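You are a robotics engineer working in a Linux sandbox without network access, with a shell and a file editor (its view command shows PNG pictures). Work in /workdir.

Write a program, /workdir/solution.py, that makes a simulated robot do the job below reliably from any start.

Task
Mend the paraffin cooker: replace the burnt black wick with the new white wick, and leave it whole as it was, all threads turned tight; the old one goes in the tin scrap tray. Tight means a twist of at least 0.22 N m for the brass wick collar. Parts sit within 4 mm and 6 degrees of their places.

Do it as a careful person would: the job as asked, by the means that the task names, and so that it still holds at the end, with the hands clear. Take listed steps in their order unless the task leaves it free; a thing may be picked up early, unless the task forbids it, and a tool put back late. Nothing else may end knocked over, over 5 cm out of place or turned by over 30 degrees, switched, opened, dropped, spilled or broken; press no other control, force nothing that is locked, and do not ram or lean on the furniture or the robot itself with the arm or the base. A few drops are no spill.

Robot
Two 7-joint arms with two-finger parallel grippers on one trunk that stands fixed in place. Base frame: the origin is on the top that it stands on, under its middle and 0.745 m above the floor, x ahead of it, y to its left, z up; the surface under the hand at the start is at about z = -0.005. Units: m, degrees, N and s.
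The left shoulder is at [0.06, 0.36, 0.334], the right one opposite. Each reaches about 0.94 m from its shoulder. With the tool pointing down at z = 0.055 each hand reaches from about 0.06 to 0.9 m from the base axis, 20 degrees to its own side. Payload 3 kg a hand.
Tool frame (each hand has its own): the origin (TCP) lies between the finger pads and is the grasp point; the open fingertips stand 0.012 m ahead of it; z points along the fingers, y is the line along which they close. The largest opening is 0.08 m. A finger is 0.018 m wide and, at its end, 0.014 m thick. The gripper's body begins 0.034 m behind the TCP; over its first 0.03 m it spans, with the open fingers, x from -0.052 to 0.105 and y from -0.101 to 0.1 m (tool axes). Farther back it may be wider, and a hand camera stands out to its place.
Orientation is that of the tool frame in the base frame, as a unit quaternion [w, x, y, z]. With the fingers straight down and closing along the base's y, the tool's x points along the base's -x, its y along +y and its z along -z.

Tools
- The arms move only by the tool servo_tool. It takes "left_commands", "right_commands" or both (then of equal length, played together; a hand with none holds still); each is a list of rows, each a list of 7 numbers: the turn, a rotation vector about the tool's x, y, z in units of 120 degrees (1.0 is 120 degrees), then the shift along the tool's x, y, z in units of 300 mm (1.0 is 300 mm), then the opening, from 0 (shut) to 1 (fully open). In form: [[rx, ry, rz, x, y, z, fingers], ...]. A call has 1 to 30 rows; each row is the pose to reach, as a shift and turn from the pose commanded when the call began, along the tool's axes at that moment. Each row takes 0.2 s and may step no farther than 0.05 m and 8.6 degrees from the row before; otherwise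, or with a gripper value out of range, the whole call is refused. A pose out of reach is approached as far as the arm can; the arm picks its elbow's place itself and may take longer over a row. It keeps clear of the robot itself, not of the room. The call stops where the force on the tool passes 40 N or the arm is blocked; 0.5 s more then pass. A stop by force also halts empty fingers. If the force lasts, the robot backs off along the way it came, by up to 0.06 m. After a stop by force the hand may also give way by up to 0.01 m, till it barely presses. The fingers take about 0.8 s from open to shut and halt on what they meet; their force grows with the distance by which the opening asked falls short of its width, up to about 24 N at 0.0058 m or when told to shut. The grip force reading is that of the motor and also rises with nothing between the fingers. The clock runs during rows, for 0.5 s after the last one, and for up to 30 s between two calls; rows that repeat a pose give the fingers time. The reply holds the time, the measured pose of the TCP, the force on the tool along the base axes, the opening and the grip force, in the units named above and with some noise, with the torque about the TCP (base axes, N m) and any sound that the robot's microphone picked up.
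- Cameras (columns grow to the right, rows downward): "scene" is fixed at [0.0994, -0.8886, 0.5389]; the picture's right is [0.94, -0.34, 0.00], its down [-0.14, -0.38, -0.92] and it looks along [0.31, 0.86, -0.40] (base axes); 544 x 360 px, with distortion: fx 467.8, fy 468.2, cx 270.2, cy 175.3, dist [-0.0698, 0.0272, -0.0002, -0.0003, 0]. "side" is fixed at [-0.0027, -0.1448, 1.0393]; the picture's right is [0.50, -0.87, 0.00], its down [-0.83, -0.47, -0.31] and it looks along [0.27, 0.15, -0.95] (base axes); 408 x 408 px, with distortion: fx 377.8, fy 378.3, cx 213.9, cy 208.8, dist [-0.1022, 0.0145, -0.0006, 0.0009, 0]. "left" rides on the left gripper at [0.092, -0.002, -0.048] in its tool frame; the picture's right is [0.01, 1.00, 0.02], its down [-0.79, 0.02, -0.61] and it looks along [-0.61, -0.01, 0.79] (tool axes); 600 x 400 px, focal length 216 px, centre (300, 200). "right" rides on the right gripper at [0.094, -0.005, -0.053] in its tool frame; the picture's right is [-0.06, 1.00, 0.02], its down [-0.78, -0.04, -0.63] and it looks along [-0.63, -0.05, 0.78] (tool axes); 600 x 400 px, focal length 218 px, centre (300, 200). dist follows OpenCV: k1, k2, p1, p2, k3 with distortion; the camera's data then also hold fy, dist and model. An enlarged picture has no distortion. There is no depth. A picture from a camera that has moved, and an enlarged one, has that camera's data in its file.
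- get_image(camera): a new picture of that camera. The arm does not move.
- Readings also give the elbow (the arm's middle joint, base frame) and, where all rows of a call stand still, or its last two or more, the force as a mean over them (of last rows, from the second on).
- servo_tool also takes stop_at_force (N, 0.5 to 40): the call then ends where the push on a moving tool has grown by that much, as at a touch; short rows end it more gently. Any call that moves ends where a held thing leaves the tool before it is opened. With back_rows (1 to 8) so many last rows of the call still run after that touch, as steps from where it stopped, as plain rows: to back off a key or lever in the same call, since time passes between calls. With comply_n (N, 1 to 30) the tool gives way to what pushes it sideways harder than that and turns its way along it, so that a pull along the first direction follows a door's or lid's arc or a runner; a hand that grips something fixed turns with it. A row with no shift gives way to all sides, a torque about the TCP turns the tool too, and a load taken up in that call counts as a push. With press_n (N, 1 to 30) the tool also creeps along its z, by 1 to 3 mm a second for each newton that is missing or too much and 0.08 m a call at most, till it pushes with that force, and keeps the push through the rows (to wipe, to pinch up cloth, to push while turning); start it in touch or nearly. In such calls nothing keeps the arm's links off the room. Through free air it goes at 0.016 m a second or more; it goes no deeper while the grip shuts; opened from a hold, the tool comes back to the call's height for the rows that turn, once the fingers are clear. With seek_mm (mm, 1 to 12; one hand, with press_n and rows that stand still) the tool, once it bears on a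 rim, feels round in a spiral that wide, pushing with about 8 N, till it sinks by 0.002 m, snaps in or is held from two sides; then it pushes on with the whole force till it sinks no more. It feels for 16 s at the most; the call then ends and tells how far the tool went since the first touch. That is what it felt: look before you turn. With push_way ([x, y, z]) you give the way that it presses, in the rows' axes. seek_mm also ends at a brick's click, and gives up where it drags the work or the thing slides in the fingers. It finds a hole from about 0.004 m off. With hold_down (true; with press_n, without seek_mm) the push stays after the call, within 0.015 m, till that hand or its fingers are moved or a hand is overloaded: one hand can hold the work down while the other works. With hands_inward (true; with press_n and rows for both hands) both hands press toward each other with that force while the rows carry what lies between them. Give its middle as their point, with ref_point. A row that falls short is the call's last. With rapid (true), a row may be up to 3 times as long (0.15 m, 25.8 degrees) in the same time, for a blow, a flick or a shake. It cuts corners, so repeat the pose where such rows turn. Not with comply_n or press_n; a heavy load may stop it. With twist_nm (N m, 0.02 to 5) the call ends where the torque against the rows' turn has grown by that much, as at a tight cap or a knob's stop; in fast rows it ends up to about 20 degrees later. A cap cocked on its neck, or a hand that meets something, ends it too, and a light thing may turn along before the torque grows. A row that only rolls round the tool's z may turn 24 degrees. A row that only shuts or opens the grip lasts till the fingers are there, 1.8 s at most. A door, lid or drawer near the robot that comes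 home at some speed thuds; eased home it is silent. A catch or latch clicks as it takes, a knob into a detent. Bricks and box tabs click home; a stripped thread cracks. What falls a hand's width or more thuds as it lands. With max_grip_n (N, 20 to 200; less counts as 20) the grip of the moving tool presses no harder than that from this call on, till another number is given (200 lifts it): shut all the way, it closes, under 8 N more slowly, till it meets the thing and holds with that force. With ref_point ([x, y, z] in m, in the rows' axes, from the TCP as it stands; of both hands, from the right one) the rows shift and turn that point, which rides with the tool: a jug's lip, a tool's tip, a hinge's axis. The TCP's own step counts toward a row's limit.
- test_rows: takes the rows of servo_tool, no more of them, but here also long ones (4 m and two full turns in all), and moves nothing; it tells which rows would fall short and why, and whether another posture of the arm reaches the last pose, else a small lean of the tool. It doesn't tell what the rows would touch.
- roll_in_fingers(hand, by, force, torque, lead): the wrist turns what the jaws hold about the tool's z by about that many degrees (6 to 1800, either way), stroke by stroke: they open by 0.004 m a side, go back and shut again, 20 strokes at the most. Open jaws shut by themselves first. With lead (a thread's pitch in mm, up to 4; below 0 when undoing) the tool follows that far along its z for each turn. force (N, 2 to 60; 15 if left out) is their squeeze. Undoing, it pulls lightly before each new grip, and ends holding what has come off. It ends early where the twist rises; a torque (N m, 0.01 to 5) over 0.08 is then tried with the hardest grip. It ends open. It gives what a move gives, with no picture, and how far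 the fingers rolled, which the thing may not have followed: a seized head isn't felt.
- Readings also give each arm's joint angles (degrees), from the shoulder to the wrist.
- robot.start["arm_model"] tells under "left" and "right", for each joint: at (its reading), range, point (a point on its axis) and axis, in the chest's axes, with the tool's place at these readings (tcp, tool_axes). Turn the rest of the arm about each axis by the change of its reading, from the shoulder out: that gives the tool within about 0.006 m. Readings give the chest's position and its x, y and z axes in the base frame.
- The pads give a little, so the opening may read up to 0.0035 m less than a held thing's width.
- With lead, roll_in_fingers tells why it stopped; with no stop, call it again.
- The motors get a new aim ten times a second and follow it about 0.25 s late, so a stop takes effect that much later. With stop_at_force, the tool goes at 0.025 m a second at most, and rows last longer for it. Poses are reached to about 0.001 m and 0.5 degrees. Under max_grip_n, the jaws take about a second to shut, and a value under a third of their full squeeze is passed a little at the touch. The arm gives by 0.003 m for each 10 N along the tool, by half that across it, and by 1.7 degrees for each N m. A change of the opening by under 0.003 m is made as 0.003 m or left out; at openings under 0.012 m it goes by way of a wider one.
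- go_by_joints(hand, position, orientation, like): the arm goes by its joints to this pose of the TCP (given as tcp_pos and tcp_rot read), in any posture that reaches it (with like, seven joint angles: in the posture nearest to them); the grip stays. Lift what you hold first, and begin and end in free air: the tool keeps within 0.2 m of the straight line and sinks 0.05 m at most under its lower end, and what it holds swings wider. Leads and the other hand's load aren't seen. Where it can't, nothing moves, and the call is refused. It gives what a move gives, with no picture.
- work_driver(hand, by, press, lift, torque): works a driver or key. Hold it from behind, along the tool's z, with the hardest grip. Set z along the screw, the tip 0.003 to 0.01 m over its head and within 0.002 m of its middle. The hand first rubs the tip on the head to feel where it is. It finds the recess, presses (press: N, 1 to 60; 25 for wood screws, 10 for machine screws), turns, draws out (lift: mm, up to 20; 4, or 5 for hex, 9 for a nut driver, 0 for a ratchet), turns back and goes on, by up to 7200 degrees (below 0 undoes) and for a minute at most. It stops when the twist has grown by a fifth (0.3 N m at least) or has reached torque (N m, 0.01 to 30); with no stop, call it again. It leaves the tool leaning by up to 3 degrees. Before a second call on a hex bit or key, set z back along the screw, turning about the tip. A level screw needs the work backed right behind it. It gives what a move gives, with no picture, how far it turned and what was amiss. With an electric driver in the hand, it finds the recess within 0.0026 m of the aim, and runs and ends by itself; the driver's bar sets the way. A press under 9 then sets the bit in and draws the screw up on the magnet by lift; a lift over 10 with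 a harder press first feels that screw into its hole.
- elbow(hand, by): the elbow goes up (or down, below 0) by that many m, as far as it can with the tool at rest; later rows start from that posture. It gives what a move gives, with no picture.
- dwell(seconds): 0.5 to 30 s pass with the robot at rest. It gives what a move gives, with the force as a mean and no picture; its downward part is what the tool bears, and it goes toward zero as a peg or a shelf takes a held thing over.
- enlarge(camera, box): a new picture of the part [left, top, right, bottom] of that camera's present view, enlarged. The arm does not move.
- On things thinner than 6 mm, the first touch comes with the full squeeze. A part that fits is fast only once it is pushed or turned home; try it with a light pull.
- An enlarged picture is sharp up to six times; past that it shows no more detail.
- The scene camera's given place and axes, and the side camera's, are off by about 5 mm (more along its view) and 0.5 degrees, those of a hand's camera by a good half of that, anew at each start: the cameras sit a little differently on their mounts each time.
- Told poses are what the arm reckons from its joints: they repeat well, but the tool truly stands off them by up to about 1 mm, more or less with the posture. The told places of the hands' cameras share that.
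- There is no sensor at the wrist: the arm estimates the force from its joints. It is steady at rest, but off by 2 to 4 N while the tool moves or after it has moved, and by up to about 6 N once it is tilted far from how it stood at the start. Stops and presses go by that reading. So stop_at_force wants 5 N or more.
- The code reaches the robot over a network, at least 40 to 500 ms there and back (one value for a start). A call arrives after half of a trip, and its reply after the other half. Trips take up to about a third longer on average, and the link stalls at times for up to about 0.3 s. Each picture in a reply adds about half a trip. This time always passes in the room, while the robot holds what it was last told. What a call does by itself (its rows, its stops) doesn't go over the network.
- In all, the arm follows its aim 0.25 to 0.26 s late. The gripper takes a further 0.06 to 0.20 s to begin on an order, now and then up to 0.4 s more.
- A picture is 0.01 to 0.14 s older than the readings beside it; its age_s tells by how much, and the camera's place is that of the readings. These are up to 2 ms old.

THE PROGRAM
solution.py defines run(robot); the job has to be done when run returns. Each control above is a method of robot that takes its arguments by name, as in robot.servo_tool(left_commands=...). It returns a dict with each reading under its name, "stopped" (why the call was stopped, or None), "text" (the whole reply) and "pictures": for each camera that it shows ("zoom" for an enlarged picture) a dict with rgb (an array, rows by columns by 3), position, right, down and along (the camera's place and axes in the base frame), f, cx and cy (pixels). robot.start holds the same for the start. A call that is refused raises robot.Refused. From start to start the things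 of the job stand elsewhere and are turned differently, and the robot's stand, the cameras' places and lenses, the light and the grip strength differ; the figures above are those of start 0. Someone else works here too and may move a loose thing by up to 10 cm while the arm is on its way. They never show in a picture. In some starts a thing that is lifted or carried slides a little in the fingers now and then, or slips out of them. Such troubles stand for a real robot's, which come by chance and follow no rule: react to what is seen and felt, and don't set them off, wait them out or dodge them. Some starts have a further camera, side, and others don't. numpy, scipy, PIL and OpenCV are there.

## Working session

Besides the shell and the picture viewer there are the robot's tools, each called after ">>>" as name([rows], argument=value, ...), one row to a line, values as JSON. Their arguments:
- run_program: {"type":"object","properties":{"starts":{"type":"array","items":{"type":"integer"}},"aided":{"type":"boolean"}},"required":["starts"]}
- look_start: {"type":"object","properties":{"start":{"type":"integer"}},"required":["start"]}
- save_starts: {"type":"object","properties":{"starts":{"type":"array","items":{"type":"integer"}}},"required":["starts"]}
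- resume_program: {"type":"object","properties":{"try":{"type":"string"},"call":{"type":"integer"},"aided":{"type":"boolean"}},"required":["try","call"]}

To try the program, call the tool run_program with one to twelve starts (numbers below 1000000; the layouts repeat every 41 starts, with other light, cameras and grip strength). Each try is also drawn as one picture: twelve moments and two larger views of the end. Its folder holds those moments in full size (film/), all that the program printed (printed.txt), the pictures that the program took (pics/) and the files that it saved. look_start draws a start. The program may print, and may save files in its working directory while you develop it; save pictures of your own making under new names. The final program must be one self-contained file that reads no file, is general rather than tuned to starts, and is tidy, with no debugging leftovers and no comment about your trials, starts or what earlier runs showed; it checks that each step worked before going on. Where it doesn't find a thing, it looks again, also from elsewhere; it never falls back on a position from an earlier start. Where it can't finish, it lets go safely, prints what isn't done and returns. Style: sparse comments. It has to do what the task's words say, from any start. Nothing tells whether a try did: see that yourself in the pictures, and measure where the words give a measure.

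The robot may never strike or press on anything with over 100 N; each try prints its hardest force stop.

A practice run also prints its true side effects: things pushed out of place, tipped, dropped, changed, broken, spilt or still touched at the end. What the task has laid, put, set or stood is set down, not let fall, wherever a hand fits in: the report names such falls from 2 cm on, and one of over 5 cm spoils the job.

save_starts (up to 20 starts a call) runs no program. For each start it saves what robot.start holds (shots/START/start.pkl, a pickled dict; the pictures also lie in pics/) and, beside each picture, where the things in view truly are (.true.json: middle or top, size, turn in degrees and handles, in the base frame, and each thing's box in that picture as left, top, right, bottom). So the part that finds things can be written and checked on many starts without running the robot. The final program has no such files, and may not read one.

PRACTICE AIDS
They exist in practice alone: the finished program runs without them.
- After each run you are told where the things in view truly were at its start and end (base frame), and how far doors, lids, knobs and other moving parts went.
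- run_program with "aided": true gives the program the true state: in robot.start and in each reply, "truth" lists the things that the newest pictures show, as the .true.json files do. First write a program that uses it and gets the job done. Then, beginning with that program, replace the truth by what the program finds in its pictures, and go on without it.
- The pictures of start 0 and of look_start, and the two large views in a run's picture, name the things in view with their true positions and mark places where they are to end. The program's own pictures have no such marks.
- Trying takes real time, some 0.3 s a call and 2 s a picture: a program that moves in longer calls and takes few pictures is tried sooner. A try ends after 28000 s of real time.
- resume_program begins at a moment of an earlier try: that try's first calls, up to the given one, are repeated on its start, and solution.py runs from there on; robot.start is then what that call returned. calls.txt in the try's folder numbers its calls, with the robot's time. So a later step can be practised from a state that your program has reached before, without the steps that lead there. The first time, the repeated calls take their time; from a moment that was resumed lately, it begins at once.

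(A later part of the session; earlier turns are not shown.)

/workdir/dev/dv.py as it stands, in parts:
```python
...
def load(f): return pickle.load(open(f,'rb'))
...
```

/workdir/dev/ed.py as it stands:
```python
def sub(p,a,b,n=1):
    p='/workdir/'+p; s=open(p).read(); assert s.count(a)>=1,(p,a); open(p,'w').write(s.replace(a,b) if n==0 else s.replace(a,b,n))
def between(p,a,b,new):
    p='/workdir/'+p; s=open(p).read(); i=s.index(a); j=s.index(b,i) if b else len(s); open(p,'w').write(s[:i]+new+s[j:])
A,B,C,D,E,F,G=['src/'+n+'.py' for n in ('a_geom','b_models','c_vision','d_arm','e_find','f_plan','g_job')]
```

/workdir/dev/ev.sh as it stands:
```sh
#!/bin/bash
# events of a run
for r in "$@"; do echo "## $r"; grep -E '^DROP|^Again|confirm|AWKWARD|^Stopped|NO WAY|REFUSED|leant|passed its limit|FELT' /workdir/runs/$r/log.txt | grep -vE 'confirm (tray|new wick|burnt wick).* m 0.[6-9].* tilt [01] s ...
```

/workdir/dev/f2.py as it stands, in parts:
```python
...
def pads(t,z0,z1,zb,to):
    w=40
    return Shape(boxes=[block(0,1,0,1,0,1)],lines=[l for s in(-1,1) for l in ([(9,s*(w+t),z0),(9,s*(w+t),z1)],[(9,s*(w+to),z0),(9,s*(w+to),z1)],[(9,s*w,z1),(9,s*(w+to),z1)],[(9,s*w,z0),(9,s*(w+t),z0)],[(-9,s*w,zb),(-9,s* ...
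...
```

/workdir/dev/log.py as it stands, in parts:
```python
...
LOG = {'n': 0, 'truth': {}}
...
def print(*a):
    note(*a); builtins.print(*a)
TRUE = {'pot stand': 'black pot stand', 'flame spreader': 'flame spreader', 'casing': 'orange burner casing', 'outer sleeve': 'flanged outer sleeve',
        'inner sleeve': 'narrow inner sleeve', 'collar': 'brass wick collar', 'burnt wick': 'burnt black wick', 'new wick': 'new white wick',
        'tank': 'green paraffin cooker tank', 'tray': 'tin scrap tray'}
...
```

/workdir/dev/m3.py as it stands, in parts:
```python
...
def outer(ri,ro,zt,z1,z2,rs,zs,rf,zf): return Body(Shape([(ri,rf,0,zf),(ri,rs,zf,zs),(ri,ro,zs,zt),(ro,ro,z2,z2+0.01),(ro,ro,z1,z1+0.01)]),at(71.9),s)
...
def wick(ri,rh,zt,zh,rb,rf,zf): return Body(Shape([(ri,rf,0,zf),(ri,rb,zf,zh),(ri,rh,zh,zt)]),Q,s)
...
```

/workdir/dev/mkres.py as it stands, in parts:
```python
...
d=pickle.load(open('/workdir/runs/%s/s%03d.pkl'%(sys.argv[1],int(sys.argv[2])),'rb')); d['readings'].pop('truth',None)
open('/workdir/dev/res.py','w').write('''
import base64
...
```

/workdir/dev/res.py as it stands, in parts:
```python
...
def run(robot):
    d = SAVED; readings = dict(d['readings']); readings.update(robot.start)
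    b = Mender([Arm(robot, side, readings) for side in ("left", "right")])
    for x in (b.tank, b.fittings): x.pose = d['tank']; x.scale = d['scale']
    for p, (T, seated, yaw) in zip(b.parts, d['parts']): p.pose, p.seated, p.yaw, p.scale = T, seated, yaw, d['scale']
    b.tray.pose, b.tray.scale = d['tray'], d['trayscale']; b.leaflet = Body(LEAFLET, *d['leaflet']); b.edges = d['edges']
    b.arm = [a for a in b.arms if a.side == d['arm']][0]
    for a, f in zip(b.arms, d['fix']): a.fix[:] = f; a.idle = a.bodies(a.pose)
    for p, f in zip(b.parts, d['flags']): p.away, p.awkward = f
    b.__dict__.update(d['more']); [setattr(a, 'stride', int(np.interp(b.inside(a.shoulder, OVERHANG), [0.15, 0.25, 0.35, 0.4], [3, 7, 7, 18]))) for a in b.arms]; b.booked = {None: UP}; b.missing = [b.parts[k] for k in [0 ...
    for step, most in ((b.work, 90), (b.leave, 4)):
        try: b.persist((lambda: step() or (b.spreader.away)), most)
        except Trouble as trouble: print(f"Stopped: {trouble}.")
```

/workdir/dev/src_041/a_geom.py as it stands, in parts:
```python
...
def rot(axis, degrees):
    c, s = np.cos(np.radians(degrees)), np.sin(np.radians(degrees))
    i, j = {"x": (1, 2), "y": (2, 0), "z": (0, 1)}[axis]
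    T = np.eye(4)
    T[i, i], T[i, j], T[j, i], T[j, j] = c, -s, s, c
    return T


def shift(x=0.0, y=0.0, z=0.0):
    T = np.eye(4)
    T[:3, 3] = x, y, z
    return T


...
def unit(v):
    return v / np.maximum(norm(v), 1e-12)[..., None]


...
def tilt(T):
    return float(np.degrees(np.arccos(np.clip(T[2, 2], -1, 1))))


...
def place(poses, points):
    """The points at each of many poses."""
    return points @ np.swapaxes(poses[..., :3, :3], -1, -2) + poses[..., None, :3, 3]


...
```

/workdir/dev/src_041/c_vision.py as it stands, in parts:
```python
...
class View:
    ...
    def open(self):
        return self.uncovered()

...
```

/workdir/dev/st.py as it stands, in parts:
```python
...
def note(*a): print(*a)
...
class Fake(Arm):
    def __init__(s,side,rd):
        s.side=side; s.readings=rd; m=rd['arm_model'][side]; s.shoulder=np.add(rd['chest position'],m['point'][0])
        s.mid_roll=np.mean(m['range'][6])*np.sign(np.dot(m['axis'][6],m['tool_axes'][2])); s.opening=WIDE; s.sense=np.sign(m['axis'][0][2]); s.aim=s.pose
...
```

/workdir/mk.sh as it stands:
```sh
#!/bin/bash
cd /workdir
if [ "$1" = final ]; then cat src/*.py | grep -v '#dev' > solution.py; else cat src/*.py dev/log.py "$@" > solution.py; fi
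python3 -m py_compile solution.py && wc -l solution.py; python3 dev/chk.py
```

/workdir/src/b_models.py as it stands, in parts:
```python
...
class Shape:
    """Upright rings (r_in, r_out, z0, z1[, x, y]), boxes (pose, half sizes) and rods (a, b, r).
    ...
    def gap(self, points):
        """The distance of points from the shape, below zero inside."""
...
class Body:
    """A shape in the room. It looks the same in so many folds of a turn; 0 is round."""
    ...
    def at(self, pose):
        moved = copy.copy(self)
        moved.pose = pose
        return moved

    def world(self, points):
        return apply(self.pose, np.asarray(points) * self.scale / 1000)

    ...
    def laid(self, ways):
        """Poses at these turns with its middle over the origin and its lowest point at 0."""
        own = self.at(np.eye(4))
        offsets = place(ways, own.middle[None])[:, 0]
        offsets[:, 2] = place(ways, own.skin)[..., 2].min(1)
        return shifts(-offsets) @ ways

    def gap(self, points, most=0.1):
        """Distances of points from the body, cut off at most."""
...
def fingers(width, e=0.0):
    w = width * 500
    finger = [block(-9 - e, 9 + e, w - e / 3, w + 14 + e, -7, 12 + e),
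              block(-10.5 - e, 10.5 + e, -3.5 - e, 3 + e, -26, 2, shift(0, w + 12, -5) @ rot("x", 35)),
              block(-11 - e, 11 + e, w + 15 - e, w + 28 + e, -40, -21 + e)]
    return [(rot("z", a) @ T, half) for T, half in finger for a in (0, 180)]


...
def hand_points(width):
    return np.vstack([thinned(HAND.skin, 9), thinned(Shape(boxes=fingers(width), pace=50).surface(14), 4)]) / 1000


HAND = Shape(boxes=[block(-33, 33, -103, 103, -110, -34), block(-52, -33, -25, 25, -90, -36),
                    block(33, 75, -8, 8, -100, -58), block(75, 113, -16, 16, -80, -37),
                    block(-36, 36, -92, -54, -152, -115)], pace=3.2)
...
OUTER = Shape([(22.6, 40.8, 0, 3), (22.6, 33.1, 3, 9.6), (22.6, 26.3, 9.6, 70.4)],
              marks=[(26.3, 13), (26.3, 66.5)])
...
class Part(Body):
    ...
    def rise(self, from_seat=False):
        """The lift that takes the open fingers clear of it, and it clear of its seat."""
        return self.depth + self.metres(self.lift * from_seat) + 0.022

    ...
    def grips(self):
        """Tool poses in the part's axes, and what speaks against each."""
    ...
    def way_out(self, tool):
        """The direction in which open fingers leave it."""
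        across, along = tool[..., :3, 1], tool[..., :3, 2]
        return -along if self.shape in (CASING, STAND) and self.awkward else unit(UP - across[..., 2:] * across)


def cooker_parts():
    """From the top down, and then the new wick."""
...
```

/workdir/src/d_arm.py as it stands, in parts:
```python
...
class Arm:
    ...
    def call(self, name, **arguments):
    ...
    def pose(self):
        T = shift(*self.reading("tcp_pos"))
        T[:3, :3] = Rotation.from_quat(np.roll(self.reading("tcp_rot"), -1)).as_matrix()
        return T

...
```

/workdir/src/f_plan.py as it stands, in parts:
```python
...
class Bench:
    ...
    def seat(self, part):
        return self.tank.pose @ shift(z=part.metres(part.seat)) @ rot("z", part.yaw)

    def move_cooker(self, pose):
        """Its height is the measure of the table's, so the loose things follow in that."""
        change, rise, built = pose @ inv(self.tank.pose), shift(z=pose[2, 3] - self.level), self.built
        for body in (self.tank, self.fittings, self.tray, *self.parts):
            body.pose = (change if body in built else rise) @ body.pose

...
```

View /workdir/runs/054_start404/film.png

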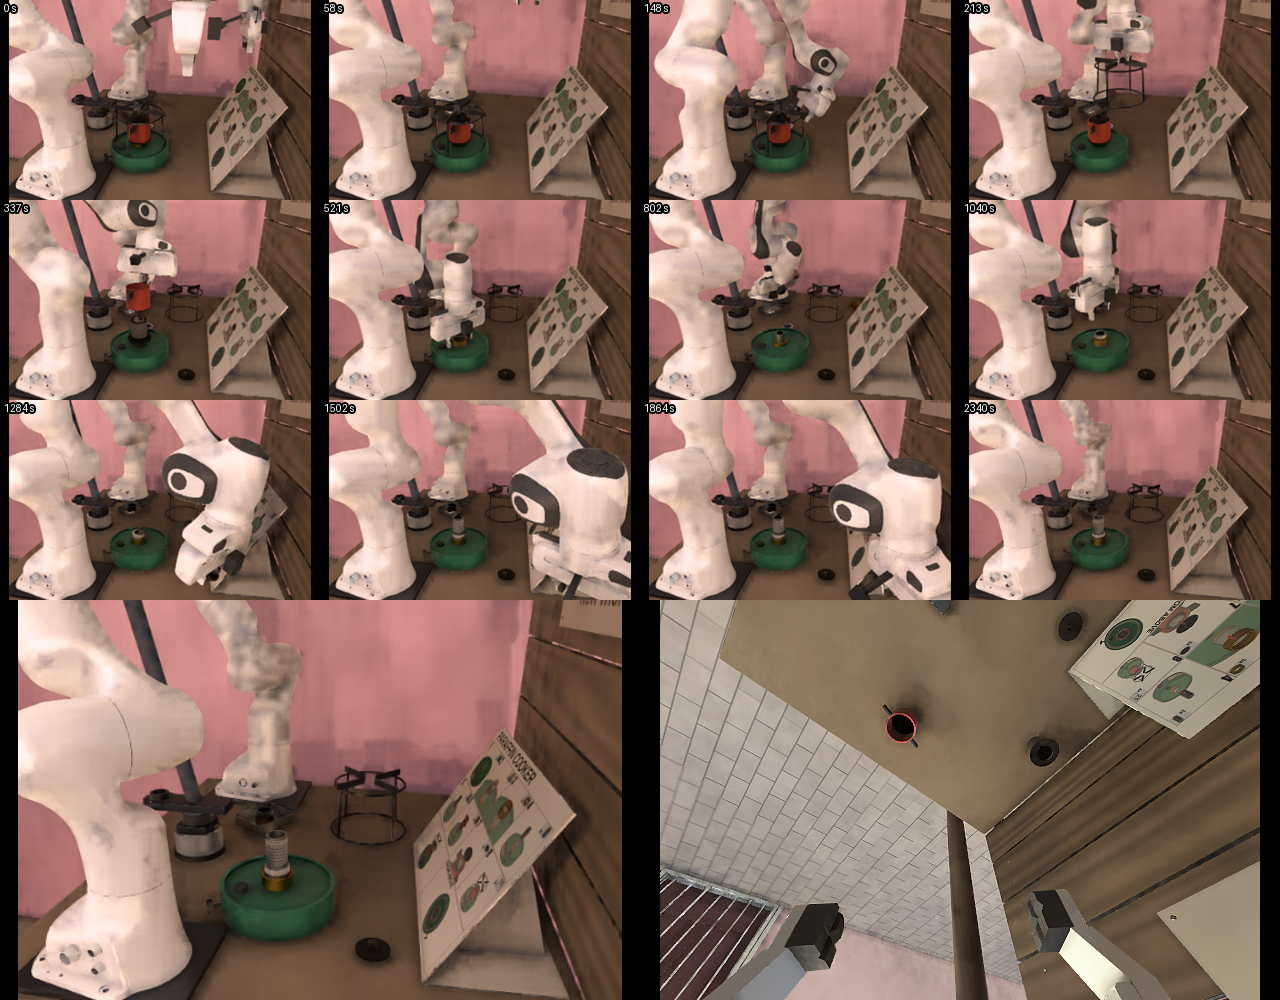

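```bash
cd /workdir; cat dev/pics.py; awk 'NR>1 && $2-p>12 {print} {p=$2}' runs/054_start404/calls.txt | tail -40 | tr '\n' ';'; tail -2 runs/054_start404/calls.txt
```

```text
# usage: pics.py RUN from to [step] : sheet of the program's own pictures
import sys,glob,cv2,numpy as np,re
run,a,b=sys.argv[1],int(sys.argv[2]),int(sys.argv[3]); step=int(sys.argv[4]) if len(sys.argv)>4 else 1
fs=sorted(glob.glob('/workdir/runs/%s/pics/*.png'%run),key=lambda f:int(f.split('/')[-1].split('_')[0]))
ims=[]
for k,f in list(enumerate(fs))[a:b or None:step]:
    im=cv2.resize((255*(cv2.imread(f)/255.)**0.7).astype('u1')[::-1,::-1],(270,180),interpolation=cv2.INTER_AREA); cv2.putText(im,'%d %s'%(k,f.split('/')[-1][:-4]),(3,12),0,0.4,(0,255,255),1); ims.append(im)
while len(ims)%6: ims.append(0*ims[0])
cv2.imwrite('/workdir/v/a.png',np.vstack([np.hstack(ims[i:i+6]) for i in range(0,len(ims),6)])); print(len(fs))
47 106.1 s servo_tool;55 148.1 s servo_tool;594 1240.8 s servo_tool;676 1438.0 s servo_tool;684 1486.5 s servo_tool;694 1533.8 s servo_tool;702 1577.3 s servo_tool;713 1627.8 s servo_tool;723 1674.6 s servo_tool;731 1718.9 s servo_tool;742 1769.0 s servo_tool;750 1812.7 s servo_tool;761 1864.3 s servo_tool;772 1913.8 s servo_tool;780 1958.1 s servo_tool;790 2007.2 s servo_tool;798 2050.3 s servo_tool;807 2096.7 s servo_tool;816 2141.6 s servo_tool;824 2186.3 s servo_tool;834 2236.6 s servo_tool;844 2287.4 s servo_tool;853 2337.2 s servo_tool;854 2338.8 s elbow
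855 2339.7 s servo_tool
```

```bash
cd /workdir && export OMP_NUM_THREADS=1; sed -n 666,715p runs/054_start404/calls.txt | tr '\n' ';'; python3 dev/pics.py 054_start404 -42 -6
```

```text
666 1408.1 s servo_tool;667 1410.3 s servo_tool;668 1411.6 s go_by_joints;669 1411.8 s get_image;670 1415.6 s servo_tool;671 1415.8 s get_image;672 1420.3 s servo_tool;673 1424.4 s servo_tool;674 1425.6 s go_by_joints;675 1425.9 s get_image;676 1438.0 s servo_tool;677 1438.2 s enlarge;678 1442.2 s servo_tool;679 1442.5 s enlarge;680 1447.2 s servo_tool;681 1448.7 s go_by_joints;682 1452.8 s servo_tool;683 1453.0 s enlarge;684 1486.5 s servo_tool;685 1489.8 s servo_tool;686 1491.2 s go_by_joints;687 1491.5 s enlarge;688 1493.0 s servo_tool;689 1494.8 s servo_tool;690 1497.2 s servo_tool;691 1498.2 s servo_tool;692 1500.5 s servo_tool;693 1501.6 s servo_tool;694 1533.8 s servo_tool;695 1534.0 s enlarge;696 1535.4 s servo_tool;697 1537.2 s servo_tool;698 1539.5 s servo_tool;699 1540.5 s servo_tool;700 1542.8 s servo_tool;701 1544.0 s servo_tool;702 1577.3 s servo_tool;703 1580.7 s servo_tool;704 1582.0 s elbow;705 1583.5 s go_by_joints;706 1583.7 s enlarge;707 1585.2 s servo_tool;708 1587.0 s servo_tool;709 1589.2 s servo_tool;710 1590.2 s servo_tool;711 1592.5 s servo_tool;712 1593.6 s servo_tool;713 1627.8 s servo_tool;714 1629.3 s elbow;715 1630.6 s go_by_joints;125
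```

View /workdir/v/a.png

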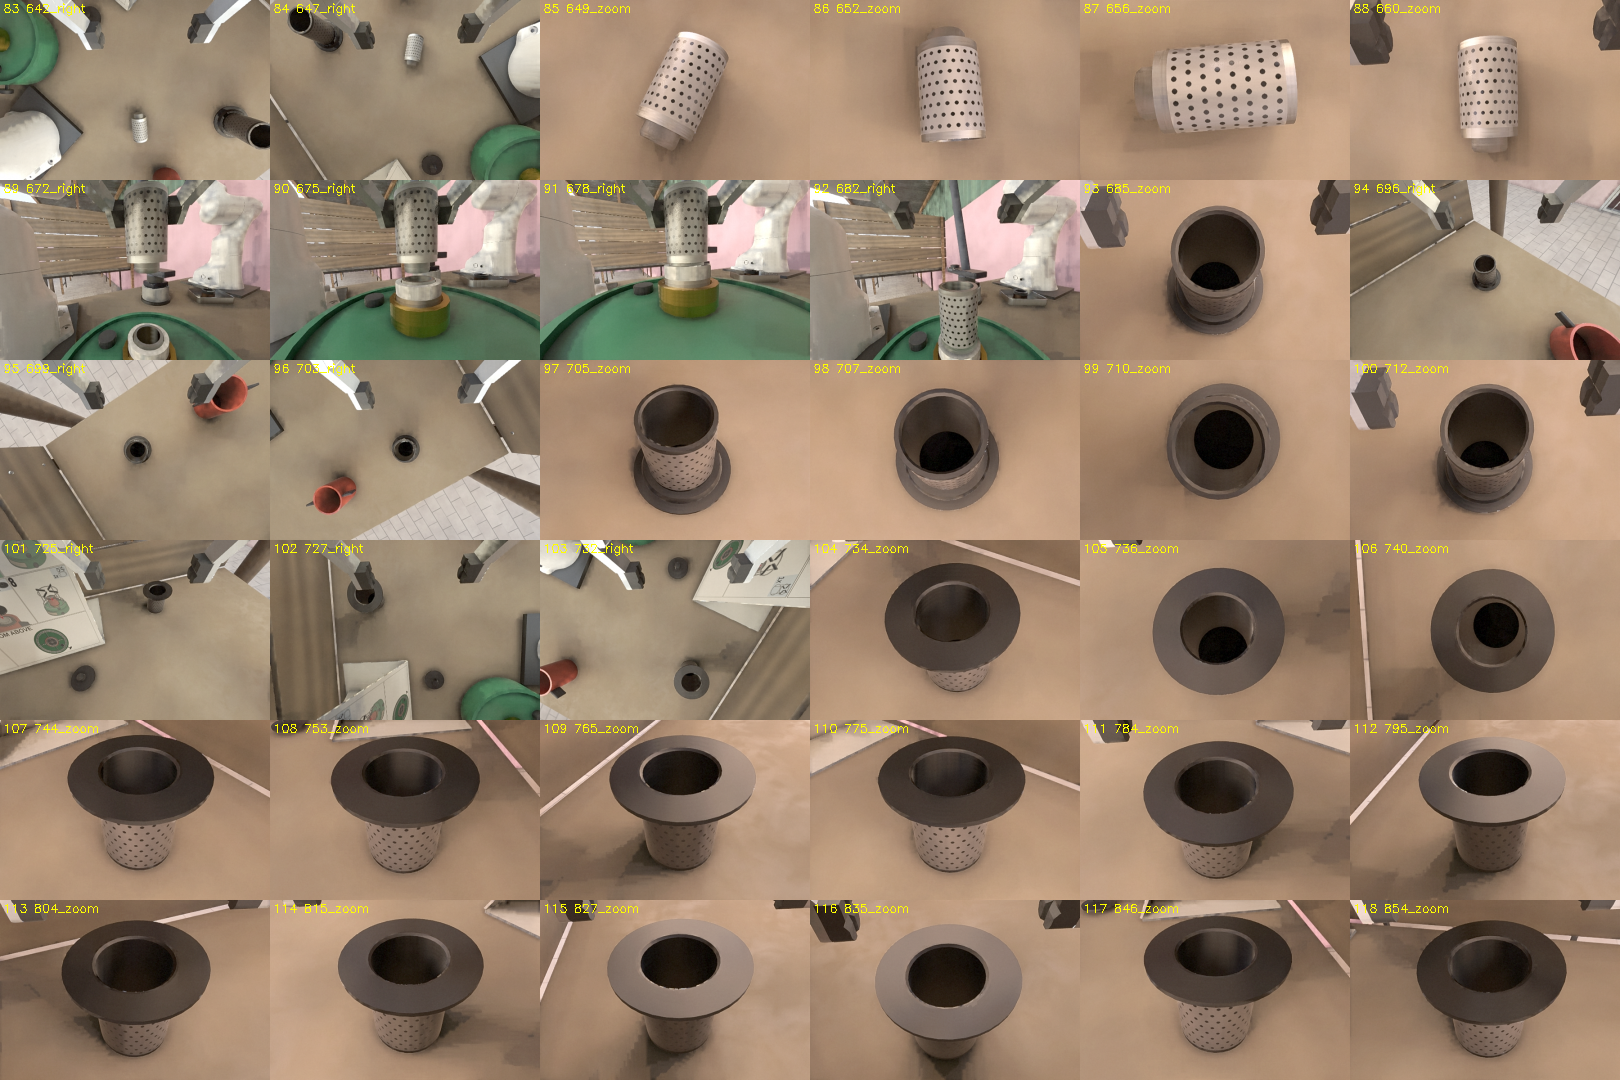

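```bash
cd /workdir && export OMP_NUM_THREADS=1; cat > /tmp/e2.py <<'E'
import sys; sys.path.insert(0,'/workdir/dev')
from ed import *
sub(B,'''        across, along = tool[..., :3, 1], tool[..., :3, 2]
        return -along if''','''        across, along = tool[..., :3, 1], tool[..., :3, 2]
        if self.shape is OUTER and tilt(self.pose) > 150:
            return unit(tool[..., :3, 0] * [1, 1, 0])  # its flange is wider than the jaws open
        return -along if''')
E
python3 /tmp/e2.py; cat dev/sv.py; ./mk.sh dev/sv.py
```

```text
def run(robot):
    readings = dict(robot.start)
    b = Mender([Arm(robot, side, readings) for side in ("left", "right")])
    b.persist(lambda: b.survey() or True, 3)
    print([round(e[1], 3) for e in b.edges], [a.stride for a in b.arms])
2080 solution.py
```

>>> run_program(starts=[404], aided=true)

```text
start 404: the program ran to its end; ended at 151 s after 63 calls; force stops 0; side effects: none; picture: runs/055_start404/film.png
truly, at the start (base frame, m): green paraffin cooker tank middle [0.226, -0.192, 0.035], turned -99.0 degrees; new white wick middle [0.218, -0.025, 0.005], turned 170.0 degrees; flanged outer sleeve middle [0.226, -0.192, 0.096], turned -99.0 degrees; orange burner casing middle [0.226, -0.192, 0.097], turned -99.0 degrees; flame spreader middle [0.226, -0.192, 0.138], turned -99.0 degrees; black pot stand middle [0.226, -0.192, 0.104], turned -99.0 degrees; brass wick collar middle [0.226, -0.192, 0.051], turned -99.0 degrees; tin scrap tray top [0.098, 0.164, -0.006], turned -123.0 degrees; paraffin cooker leaflet middle [0.559, -0.11, 0.127], turned -88.0 degrees
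truly, at the end (base frame, m): green paraffin cooker tank middle [0.226, -0.192, 0.035], turned -99.0 degrees; new white wick middle [0.218, -0.025, 0.005], turned 170.0 degrees; flanged outer sleeve middle [0.226, -0.192, 0.096], turned -99.0 degrees; orange burner casing middle [0.226, -0.192, 0.097], turned -99.0 degrees; flame spreader middle [0.226, -0.192, 0.138], turned -99.0 degrees; black pot stand middle [0.226, -0.192, 0.104], turned -99.0 degrees; brass wick collar middle [0.226, -0.192, 0.051], turned -99.0 degrees; tin scrap tray top [0.098, 0.164, -0.006], turned -123.0 degrees; tin scrap tray middle [0.098, 0.164, 0.002], turned -123.0 degrees; paraffin cooker leaflet middle [0.559, -0.11, 0.127], turned -88.0 degrees
[np.float64(0.844), np.float64(0.676), np.float64(0.446)] [4, 18]
```

```bash
cd /workdir && export OMP_NUM_THREADS=1; N=$(ls runs/055_start404/s*.pkl | tail -1 | sed 's/.*s0*\([0-9]*\).pkl/\1/'); echo $N; sed -n 1,31p dev/log.py | cut -c1-200; python3 dev/mkres.py 055_start404 $N '[3]'; python3 - <<'E'
import pickle,glob
d=pickle.load(open(sorted(glob.glob('/workdir/runs/055_start404/s*.pkl'))[-1],'rb'))
print(d['readings']['truth'][:2])
E
```

```text
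18

# ---- development logging
import pickle, time, traceback, os, builtins
LOG = {'n': 0, 'truth': {}}
_LOGF = open('log.txt', 'w', buffering=1)
np.set_printoptions(precision=3, suppress=True, linewidth=200)
def note(*a):
    builtins.print(*[round(float(x), 2) if isinstance(x, (float, np.floating)) else x for x in a], file=_LOGF)
def print(*a):
    note(*a); builtins.print(*a)
TRUE = {'pot stand': 'black pot stand', 'flame spreader': 'flame spreader', 'casing': 'orange burner casing', 'outer sleeve': 'flanged outer sleeve',
        'inner sleeve': 'narrow inner sleeve', 'collar': 'brass wick collar', 'burnt wick': 'burnt black wick', 'new wick': 'new white wick',
        'tank': 'green paraffin cooker tank', 'tray': 'tin scrap tray'}
def name_of(b):
    return None if b is None else getattr(b, 'name', None) or ('tray' if b.shape is TRAY else 'tank')
def off(name, b):
    t = LOG['truth'].get(TRUE.get(name))
    if not t or t['n'] < LOG['n']: return ''
    c = t.get('centre') or t['top']
    s = 'err %s' % np.round((b.middle[:2] - c[:2]) * 1000, 1)
    if 'foot_top_z' in t: s += ' z %.1f' % ((b.skin[:, 2].min() - t['foot_top_z'][0]) * 1000)
    if b.folds: s += ' yaw %.1f' % wrap(bearing(b.pose[:, 0]) - t['yaw'], 360 / b.folds)
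    s += ' tilt %s' % t.get('tilt')
    k = LOG['truth'].get(TRUE['collar'])
    if name == 'tank' and k and k['n'] >= LOG['n']: s += ' tankyaw %d rel %d cz %s' % (t['yaw'], wrap(k['yaw'] - t['yaw']), k.get('foot_top_z'))
    return s
def paint(view, body, others, col):
    if not hasattr(view, 'im'): view.im = np.ascontiguousarray((255 * (view.rgb[..., ::-1] / 255.) ** 0.65).astype('u1'))
    for u in view.project(body.world(view.outline(body, others)[0][:, :3])) - 0.5:
        cv2.circle(view.im, (int(u[0] * 16), int(u[1] * 16)), 8, col, -1, cv2.LINE_AA, 4)
    cv2.imwrite('o%03d.jpg' % view.n, view.im[::-1, ::-1])
[{'name': 'green paraffin cooker tank', 'centre': [0.226, -0.192, 0.035], 'size': [0.197, 0.197, 0.088], 'yaw': -99.0, 'tilt': 0, 'foot_top_z': [-0.01, 0.079]}, {'name': 'new white wick', 'centre': [0.218, -0.025, 0.005], 'size': [0.046, 0.046, 0.03], 'yaw': 170.0, 'tilt': 0, 'foot_top_z': [-0.01, 0.02]}]
```

```bash
cd /workdir && export OMP_NUM_THREADS=1; python3 dev/mkres.py 055_start404 18 '[3]'; python3 - <<'E'
s=open('/workdir/dev/res.py').read()
extra='''    for cam in ('scene', 'left', 'right'): b.arm.call('get_image', camera=cam)
    b.arm = b.arms[1]; tr = LOG['truth']; note({k: v.get('centre') for k, v in tr.items()})
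    t = tr[TRUE['tank']]; b.move_cooker(shift(*t['centre'][:2], b.level) @ rot('z', t['yaw']))
    for p in b.parts[:4]:
        t = tr[TRUE[p.name]]; p.pose, p.seated, p.away = shift(*t['centre'][:2], b.level) @ rot('z', t['yaw']), False, True
    b.burnt.pose, b.burnt.seated, b.burnt.away = b.tray.pose @ shift(z=0.003), False, True
    b.wick.pose, b.wick.seated, b.tight, b.heading = b.seat(b.wick), True, True, -99
'''
s=s.replace("    for step, most in",extra+"    for step, most in")
open('/workdir/dev/res404.py','w').write(s)
E
./mk.sh dev/res404.py
```

```text
2097 solution.py
```

>>> resume_program(try="054_start404", call=855, aided=true)

```text
start 404: the program crashed; ended at 2342 s after 5 calls; force stops 1, the hardest at 40 N; side effects: none; picture: runs/056_start404/film.png
truly, at the start (base frame, m): green paraffin cooker tank middle [0.226, -0.192, 0.035], turned -99.0 degrees; new white wick middle [0.218, -0.025, 0.005], turned 170.0 degrees; flanged outer sleeve middle [0.226, -0.192, 0.096], turned -99.0 degrees; orange burner casing middle [0.226, -0.192, 0.097], turned -99.0 degrees; flame spreader middle [0.226, -0.192, 0.138], turned -99.0 degrees; black pot stand middle [0.226, -0.192, 0.104], turned -99.0 degrees; brass wick collar middle [0.226, -0.192, 0.051], turned -99.0 degrees; tin scrap tray top [0.098, 0.164, -0.006], turned -123.0 degrees; paraffin cooker leaflet middle [0.559, -0.11, 0.127], turned -88.0 degrees
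truly, at the end (base frame, m): 
Traceback (most recent call last):
  File "solution.py", line 2090, in run
    t = tr[TRUE['tank']]; b.move_cooker(shift(*t['centre'][:2], b.level) @ rot('z', t['yaw']))
        ~~^^^^^^^^^^^^^^
KeyError: 'green paraffin cooker tank'
```

```bash
cd /workdir && export OMP_NUM_THREADS=1; cat runs/056_start404/log.txt | head -5; sed -n 53,75p dev/log.py | cut -c1-200; ls runs/056_start404/pics | head; tail -6 runs/056_start404/calls.txt
```

```text
{}
_call, _view, _send = Arm.call, Arm.view, Arm.send
def _call2(self, name, **a):
    r = _call(self, name, **a)
    t = r.get('truth') or []
    if isinstance(t, dict): t = t.get('things', [])
    if r.get('pictures'):
        for x in t: LOG['truth'][x['name']] = dict(x, n=LOG['n'] + 1)
    ex = [l for l in r['text'].split('\n') if not l.startswith(('left_', 'right_', 'chest', 'clock', 'truth', 'stops so')) and not (l.startswith("['stops so") and len(l) < 50) and 'allow a turn' not i
    if ex and name not in ('get_image', 'enlarge'): note('      !', ' | '.join(l.split('; the commanded')[0] for l in ex))
    return r
def _view2(self, picture):
    v = _view(self, picture)
    LOG['n'] += 1; v.n = LOG['n']
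    d = {k: w for k, w in picture.items() if k != 'rgb'}
    d.update(jpg=cv2.imencode('.png', picture['rgb'][..., ::-1])[1], side=self.side, pose=self.pose, width=self.width,
             fix=self.fix.copy(), T=dict(LOG['truth']), clock=self.readings['clock'])
    pickle.dump(d, open('v%03d.pkl' % v.n, 'wb'))
    return v
def _send2(self, steps, **o):
    try:
        return _send(self, steps, **o)
    finally:
        T = self.pose; q = self.polar(T); el, wr, roll, slack = self.posture(T)
922_left.json
922_left.png
923_right.json
923_right.png
924_scene.json
924_scene.png
925_left.json
925_left.png
926_right.json
926_right.png
855 2339.7 s servo_tool
856 2339.9 s get_image
857 2340.3 s get_image
858 2340.7 s get_image
859 2341.1 s get_image
860 2341.5 s get_image
```

```bash
cd /workdir && export OMP_NUM_THREADS=1; python3 - <<'E'
import json,numpy as np
def bp(f,u,v,z):
    p=json.load(open('/workdir/runs/056_start404/pics/'+f+'.json')); d=np.array(p['along'])+(u-p['cx'])/p['f']*np.array(p['right'])+(v-p['cy'])/p['f']*np.array(p['down']); o=np.array(p['position'])
    return np.round(o+d*(z-o[2])/d[2],3)[:2].tolist()
P=[bp('924_scene',316,209,-0.01),bp('924_scene',319,314,0.0),bp('926_right',242,127,0.055),bp('926_right',384,152,0.06)]; T=bp('924_scene',233,256,0.04); print(P,T)
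s=open('/workdir/dev/res.py').read()
extra='''    b.arm = b.arms[1]; b.move_cooker(shift(*%r, b.level) @ rot('z', -105))
    for p, xy in zip(b.parts[:4], %r): p.pose, p.seated, p.away = shift(*xy, b.level), False, True
    b.burnt.pose, b.burnt.seated, b.burnt.away = b.tray.pose @ shift(z=0.003), False, True
    b.wick.pose, b.wick.seated, b.tight, b.heading = b.seat(b.wick), True, True, -99
    b.missing = [b.tank, b.casing, b.parts[3]]
''' % (T,P)
s=s.replace("    for step, most in",extra+"    for step, most in").replace("or (False)","or (b.parts[3].seated)")
open('/workdir/dev/res404.py','w').write(s)
E
./mk.sh dev/res404.py
```

```text
[[0.363, 0.15], [0.401, -0.278], [0.217, -0.695], [0.55, -0.507]] [0.231, -0.188]
2095 solution.py
```

>>> resume_program(try="054_start404", call=855, aided=true)

```text
start 404: the program ran to its end; ended at 2650 s after 110 calls; force stops 0; side effects: none; picture: runs/057_start404/film.png
truly, at the start (base frame, m): green paraffin cooker tank middle [0.226, -0.192, 0.035], turned -99.0 degrees; new white wick middle [0.218, -0.025, 0.005], turned 170.0 degrees; flanged outer sleeve middle [0.226, -0.192, 0.096], turned -99.0 degrees; orange burner casing middle [0.226, -0.192, 0.097], turned -99.0 degrees; flame spreader middle [0.226, -0.192, 0.138], turned -99.0 degrees; black pot stand middle [0.226, -0.192, 0.104], turned -99.0 degrees; brass wick collar middle [0.226, -0.192, 0.051], turned -99.0 degrees; tin scrap tray top [0.098, 0.164, -0.006], turned -123.0 degrees; paraffin cooker leaflet middle [0.559, -0.11, 0.127], turned -88.0 degrees
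truly, at the end (base frame, m): green paraffin cooker tank middle [0.221, -0.181, 0.035], turned -105.0 degrees; new white wick middle [0.221, -0.181, 0.062], turned 141.0 degrees; narrow inner sleeve middle [0.221, -0.181, 0.101], turned 106.0 degrees; flanged outer sleeve middle [0.221, -0.18, 0.096], turned -52.0 degrees; orange burner casing middle [0.219, -0.701, 0.023], turned 165.0 degrees; flame spreader middle [0.394, -0.274, 0.003], turned -102.0 degrees; black pot stand middle [0.346, 0.175, 0.056], turned -135.0 degrees; brass wick collar middle [0.221, -0.181, 0.051], turned -142.0 degrees; burnt black wick middle [0.097, 0.164, 0.009], turned 147.0 degrees; tin scrap tray top [0.098, 0.164, -0.006], turned -123.0 degrees
```

```bash
cd /workdir && export OMP_NUM_THREADS=1; bash dev/ev.sh 057_start404 | uniq | head -20; grep -E "see v|held v|^down" runs/057_start404/log.txt | cut -c1-130 | head -20
```

```text
## 057_start404
 confirm tank v6 m 0.86 [ 221 -181 61.] tilt 0 
 confirm casing v12 m 0.93 [ 219 -700 24.] tilt 0 
 confirm outer sleeve v18 m 0.86 [ 557 -507 25.] tilt 180 
== outer sleeve None right 165 [ 0.436 -0.604] AWKWARD 180 -> 102 75
 confirm outer sleeve v27 m 0.8 [ 462 -580 22.] tilt 104 err [0 1.2] z 26.9 tilt 104
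== outer sleeve tank right 55 [ 0.221 -0.181] AWKWARD 104 -> 0 99
  see v21 outer sleeve m 0.64 moved [0.2 0.6] 0.0 
  held v22 m 0.68 slip [-0.6 -0.4 -0.4] [ 0.   0.8 -0. ] err [0.4 0.7] z 26.3 tilt 102
  held v23 m 0.69 SLIP [-1.7  0.  -0.4] [-0.  -4.4  0. ] err [-0.3  1. ] z 25.5 tilt 106
down outer sleeve [-0.703 -1.68   2.726] 105.99 
  see v30 outer sleeve m 0.76 moved [ 0.3 -0. ] 0.02 err [0.3 1.2] z 26.9 tilt 104
  held v31 m 0.71 slip [-0.   0.2  0. ] [-0.   0.1  0. ] err [-0.4 -0.5] z 0.0 tilt 0
  see v31 tank m 0.68 moved [-1.  -0.2] 0.0 err [-1.4 -0.2] z -0.2 yaw 0.3 tilt 0 tankyaw -105 rel -37 cz [0.042, 0.061]
  held v32 m 0.67 slip [0.  0.  0.2] [-0.  -0.1  0. ] err [-1.5 -0.4] z -0.2 tilt 0
  see v32 tank m 0.72 moved [-0.2  0.3] 0.36 err [-1.5  0.1] z 0.6 yaw 0.7 tilt 0 tankyaw -105 rel -37 cz [0.042, 0.061]
  held v33 m 0.68 slip [ 0.1  0.  -0.1] [-0.   0.3  0. ] err [-0.9 -0.6] z 0.7 tilt 0
down outer sleeve [-0.354  0.325  0.288] 0.11 
  see v34 tank m 0.62 moved [0.7 0.3] 0.21 err [-0.8  0.4] z 0.7 yaw 0.9 tilt 0 tankyaw -105 rel -37 cz [0.042, 0.061]
```

```bash
cd /workdir/dev && export OMP_NUM_THREADS=1; cat > /tmp/t3.py <<'E'
import sys; sys.path.insert(0,'/workdir/dev')
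from st import *
for p in cooker_parts()[:6]+cooker_parts()[7:]:
    for a in p.rests:
        for spin in ((0,20,45,80) if p.folds and 5<a<175 else (0,)):
            p.pose=p.laid((rot('x',a)@rot('z',spin))[None])[0]
            out=[]
            for p.awkward in (False,True):
                g,c=p.grips()
                if not len(g): out.append('-'); continue
                T=p.pose@g; ok=place(T,hand_points(p.opening))[...,2].min(1)>0.0015; T,c=T[ok],c[ok]
                k=np.argsort(c,kind='stable')[::max(len(c)//150,1)]; T=T[k]
                pts=p.world(p.points); pads=Body(Shape(boxes=fingers(p.opening),pace=50)); bad=[]
                for t in T:
                    sw=pts-np.outer(np.arange(0.004,p.rise(),0.004),p.way_out(t))[:,None]
                    bad.append(min(pads.at(t).gap(sw,0.002).min(),Body(HAND,t).gap(sw,0.002).min())<-0.001)
                out.append('%d grips, blocked %d%% (cheapest third %d%%)'%(ok.sum(),100*np.mean(bad),100*np.mean(bad[:len(bad)//3+1])) if len(T) else '0')
            print(p.name,a,spin,out,flush=True)
E
timeout 550 python3 /tmp/t3.py
```

```text
pot stand 0 0 ['52 grips, blocked 0% (cheapest third 0%)', '432 grips, blocked 0% (cheapest third 0%)']
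pot stand 89 0 ['4 grips, blocked 0% (cheapest third 0%)', '224 grips, blocked 0% (cheapest third 0%)']
pot stand 89 20 ['4 grips, blocked 0% (cheapest third 0%)', '279 grips, blocked 0% (cheapest third 0%)']
pot stand 89 45 ['4 grips, blocked 0% (cheapest third 0%)', '330 grips, blocked 0% (cheapest third 0%)']
pot stand 89 80 ['4 grips, blocked 0% (cheapest third 0%)', '279 grips, blocked 0% (cheapest third 0%)']
pot stand 180 0 ['-', '132 grips, blocked 0% (cheapest third 0%)']
flame spreader 0 0 ['192 grips, blocked 0% (cheapest third 0%)', '288 grips, blocked 0% (cheapest third 0%)']
flame spreader 147 0 ['-', '147 grips, blocked 0% (cheapest third 0%)']
flame spreader 180 0 ['-', '816 grips, blocked 0% (cheapest third 0%)']
casing 0 0 ['32 grips, blocked 0% (cheapest third 0%)', '1304 grips, blocked 0% (cheapest third 0%)']
casing 90 0 ['-', '104 grips, blocked 3% (cheapest third 2%)']
casing 90 20 ['-', '110 grips, blocked 3% (cheapest third 2%)']
casing 90 45 ['4 grips, blocked 0% (cheapest third 0%)', '203 grips, blocked 1% (cheapest third 1%)']
casing 90 80 ['7 grips, blocked 0% (cheapest third 0%)', '347 grips, blocked 2% (cheapest third 1%)']
casing 180 0 ['-', '1824 grips, blocked 0% (cheapest third 0%)']
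outer sleeve 0 0 ['240 grips, blocked 0% (cheapest third 0%)', '1560 grips, blocked 0% (cheapest third 0%)']
outer sleeve 102 0 ['0', '112 grips, blocked 0% (cheapest third 0%)']
outer sleeve 180 0 ['-', '240 grips, blocked 0% (cheapest third 0%)']
inner sleeve 0 0 ['240 grips, blocked 0% (cheapest third 0%)', '1896 grips, blocked 0% (cheapest third 0%)']
inner sleeve 90 0 ['0', '157 grips, blocked 0% (cheapest third 0%)']
inner sleeve 180 0 ['-', '1248 grips, blocked 0% (cheapest third 0%)']
collar 0 0 ['24 grips, blocked 0% (cheapest third 0%)', '504 grips, blocked 0% (cheapest third 0%)']
collar 90 0 ['-', '294 grips, blocked 0% (cheapest third 0%)']
collar 180 0 ['-', '456 grips, blocked 0% (cheapest third 0%)']
new wick 0 0 ['240 grips, blocked 0% (cheapest third 0%)', '1032 grips, blocked 0% (cheapest third 0%)']
new wick 95 0 ['0', '210 grips, blocked 0% (cheapest third 0%)']
new wick 180 0 ['-', '768 grips, blocked 0% (cheapest third 0%)']
```

```bash
cd /workdir && export OMP_NUM_THREADS=1; ./mk.sh final && python3 dev/chk.py -v; grep -nE 'note\(|#dev|pickle|truth|searched\(|state\(|DROP' solution.py | head; cp solution.py dev/final_058.py; diff dev/final_054.py solution.py
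```

```text
1979 solution.py
long []
489a490,491
>         if self.shape is OUTER and tilt(self.pose) > 150:
>             return unit(tool[..., :3, 0] * [1, 1, 0])  # its flange is wider than the jaws open
```

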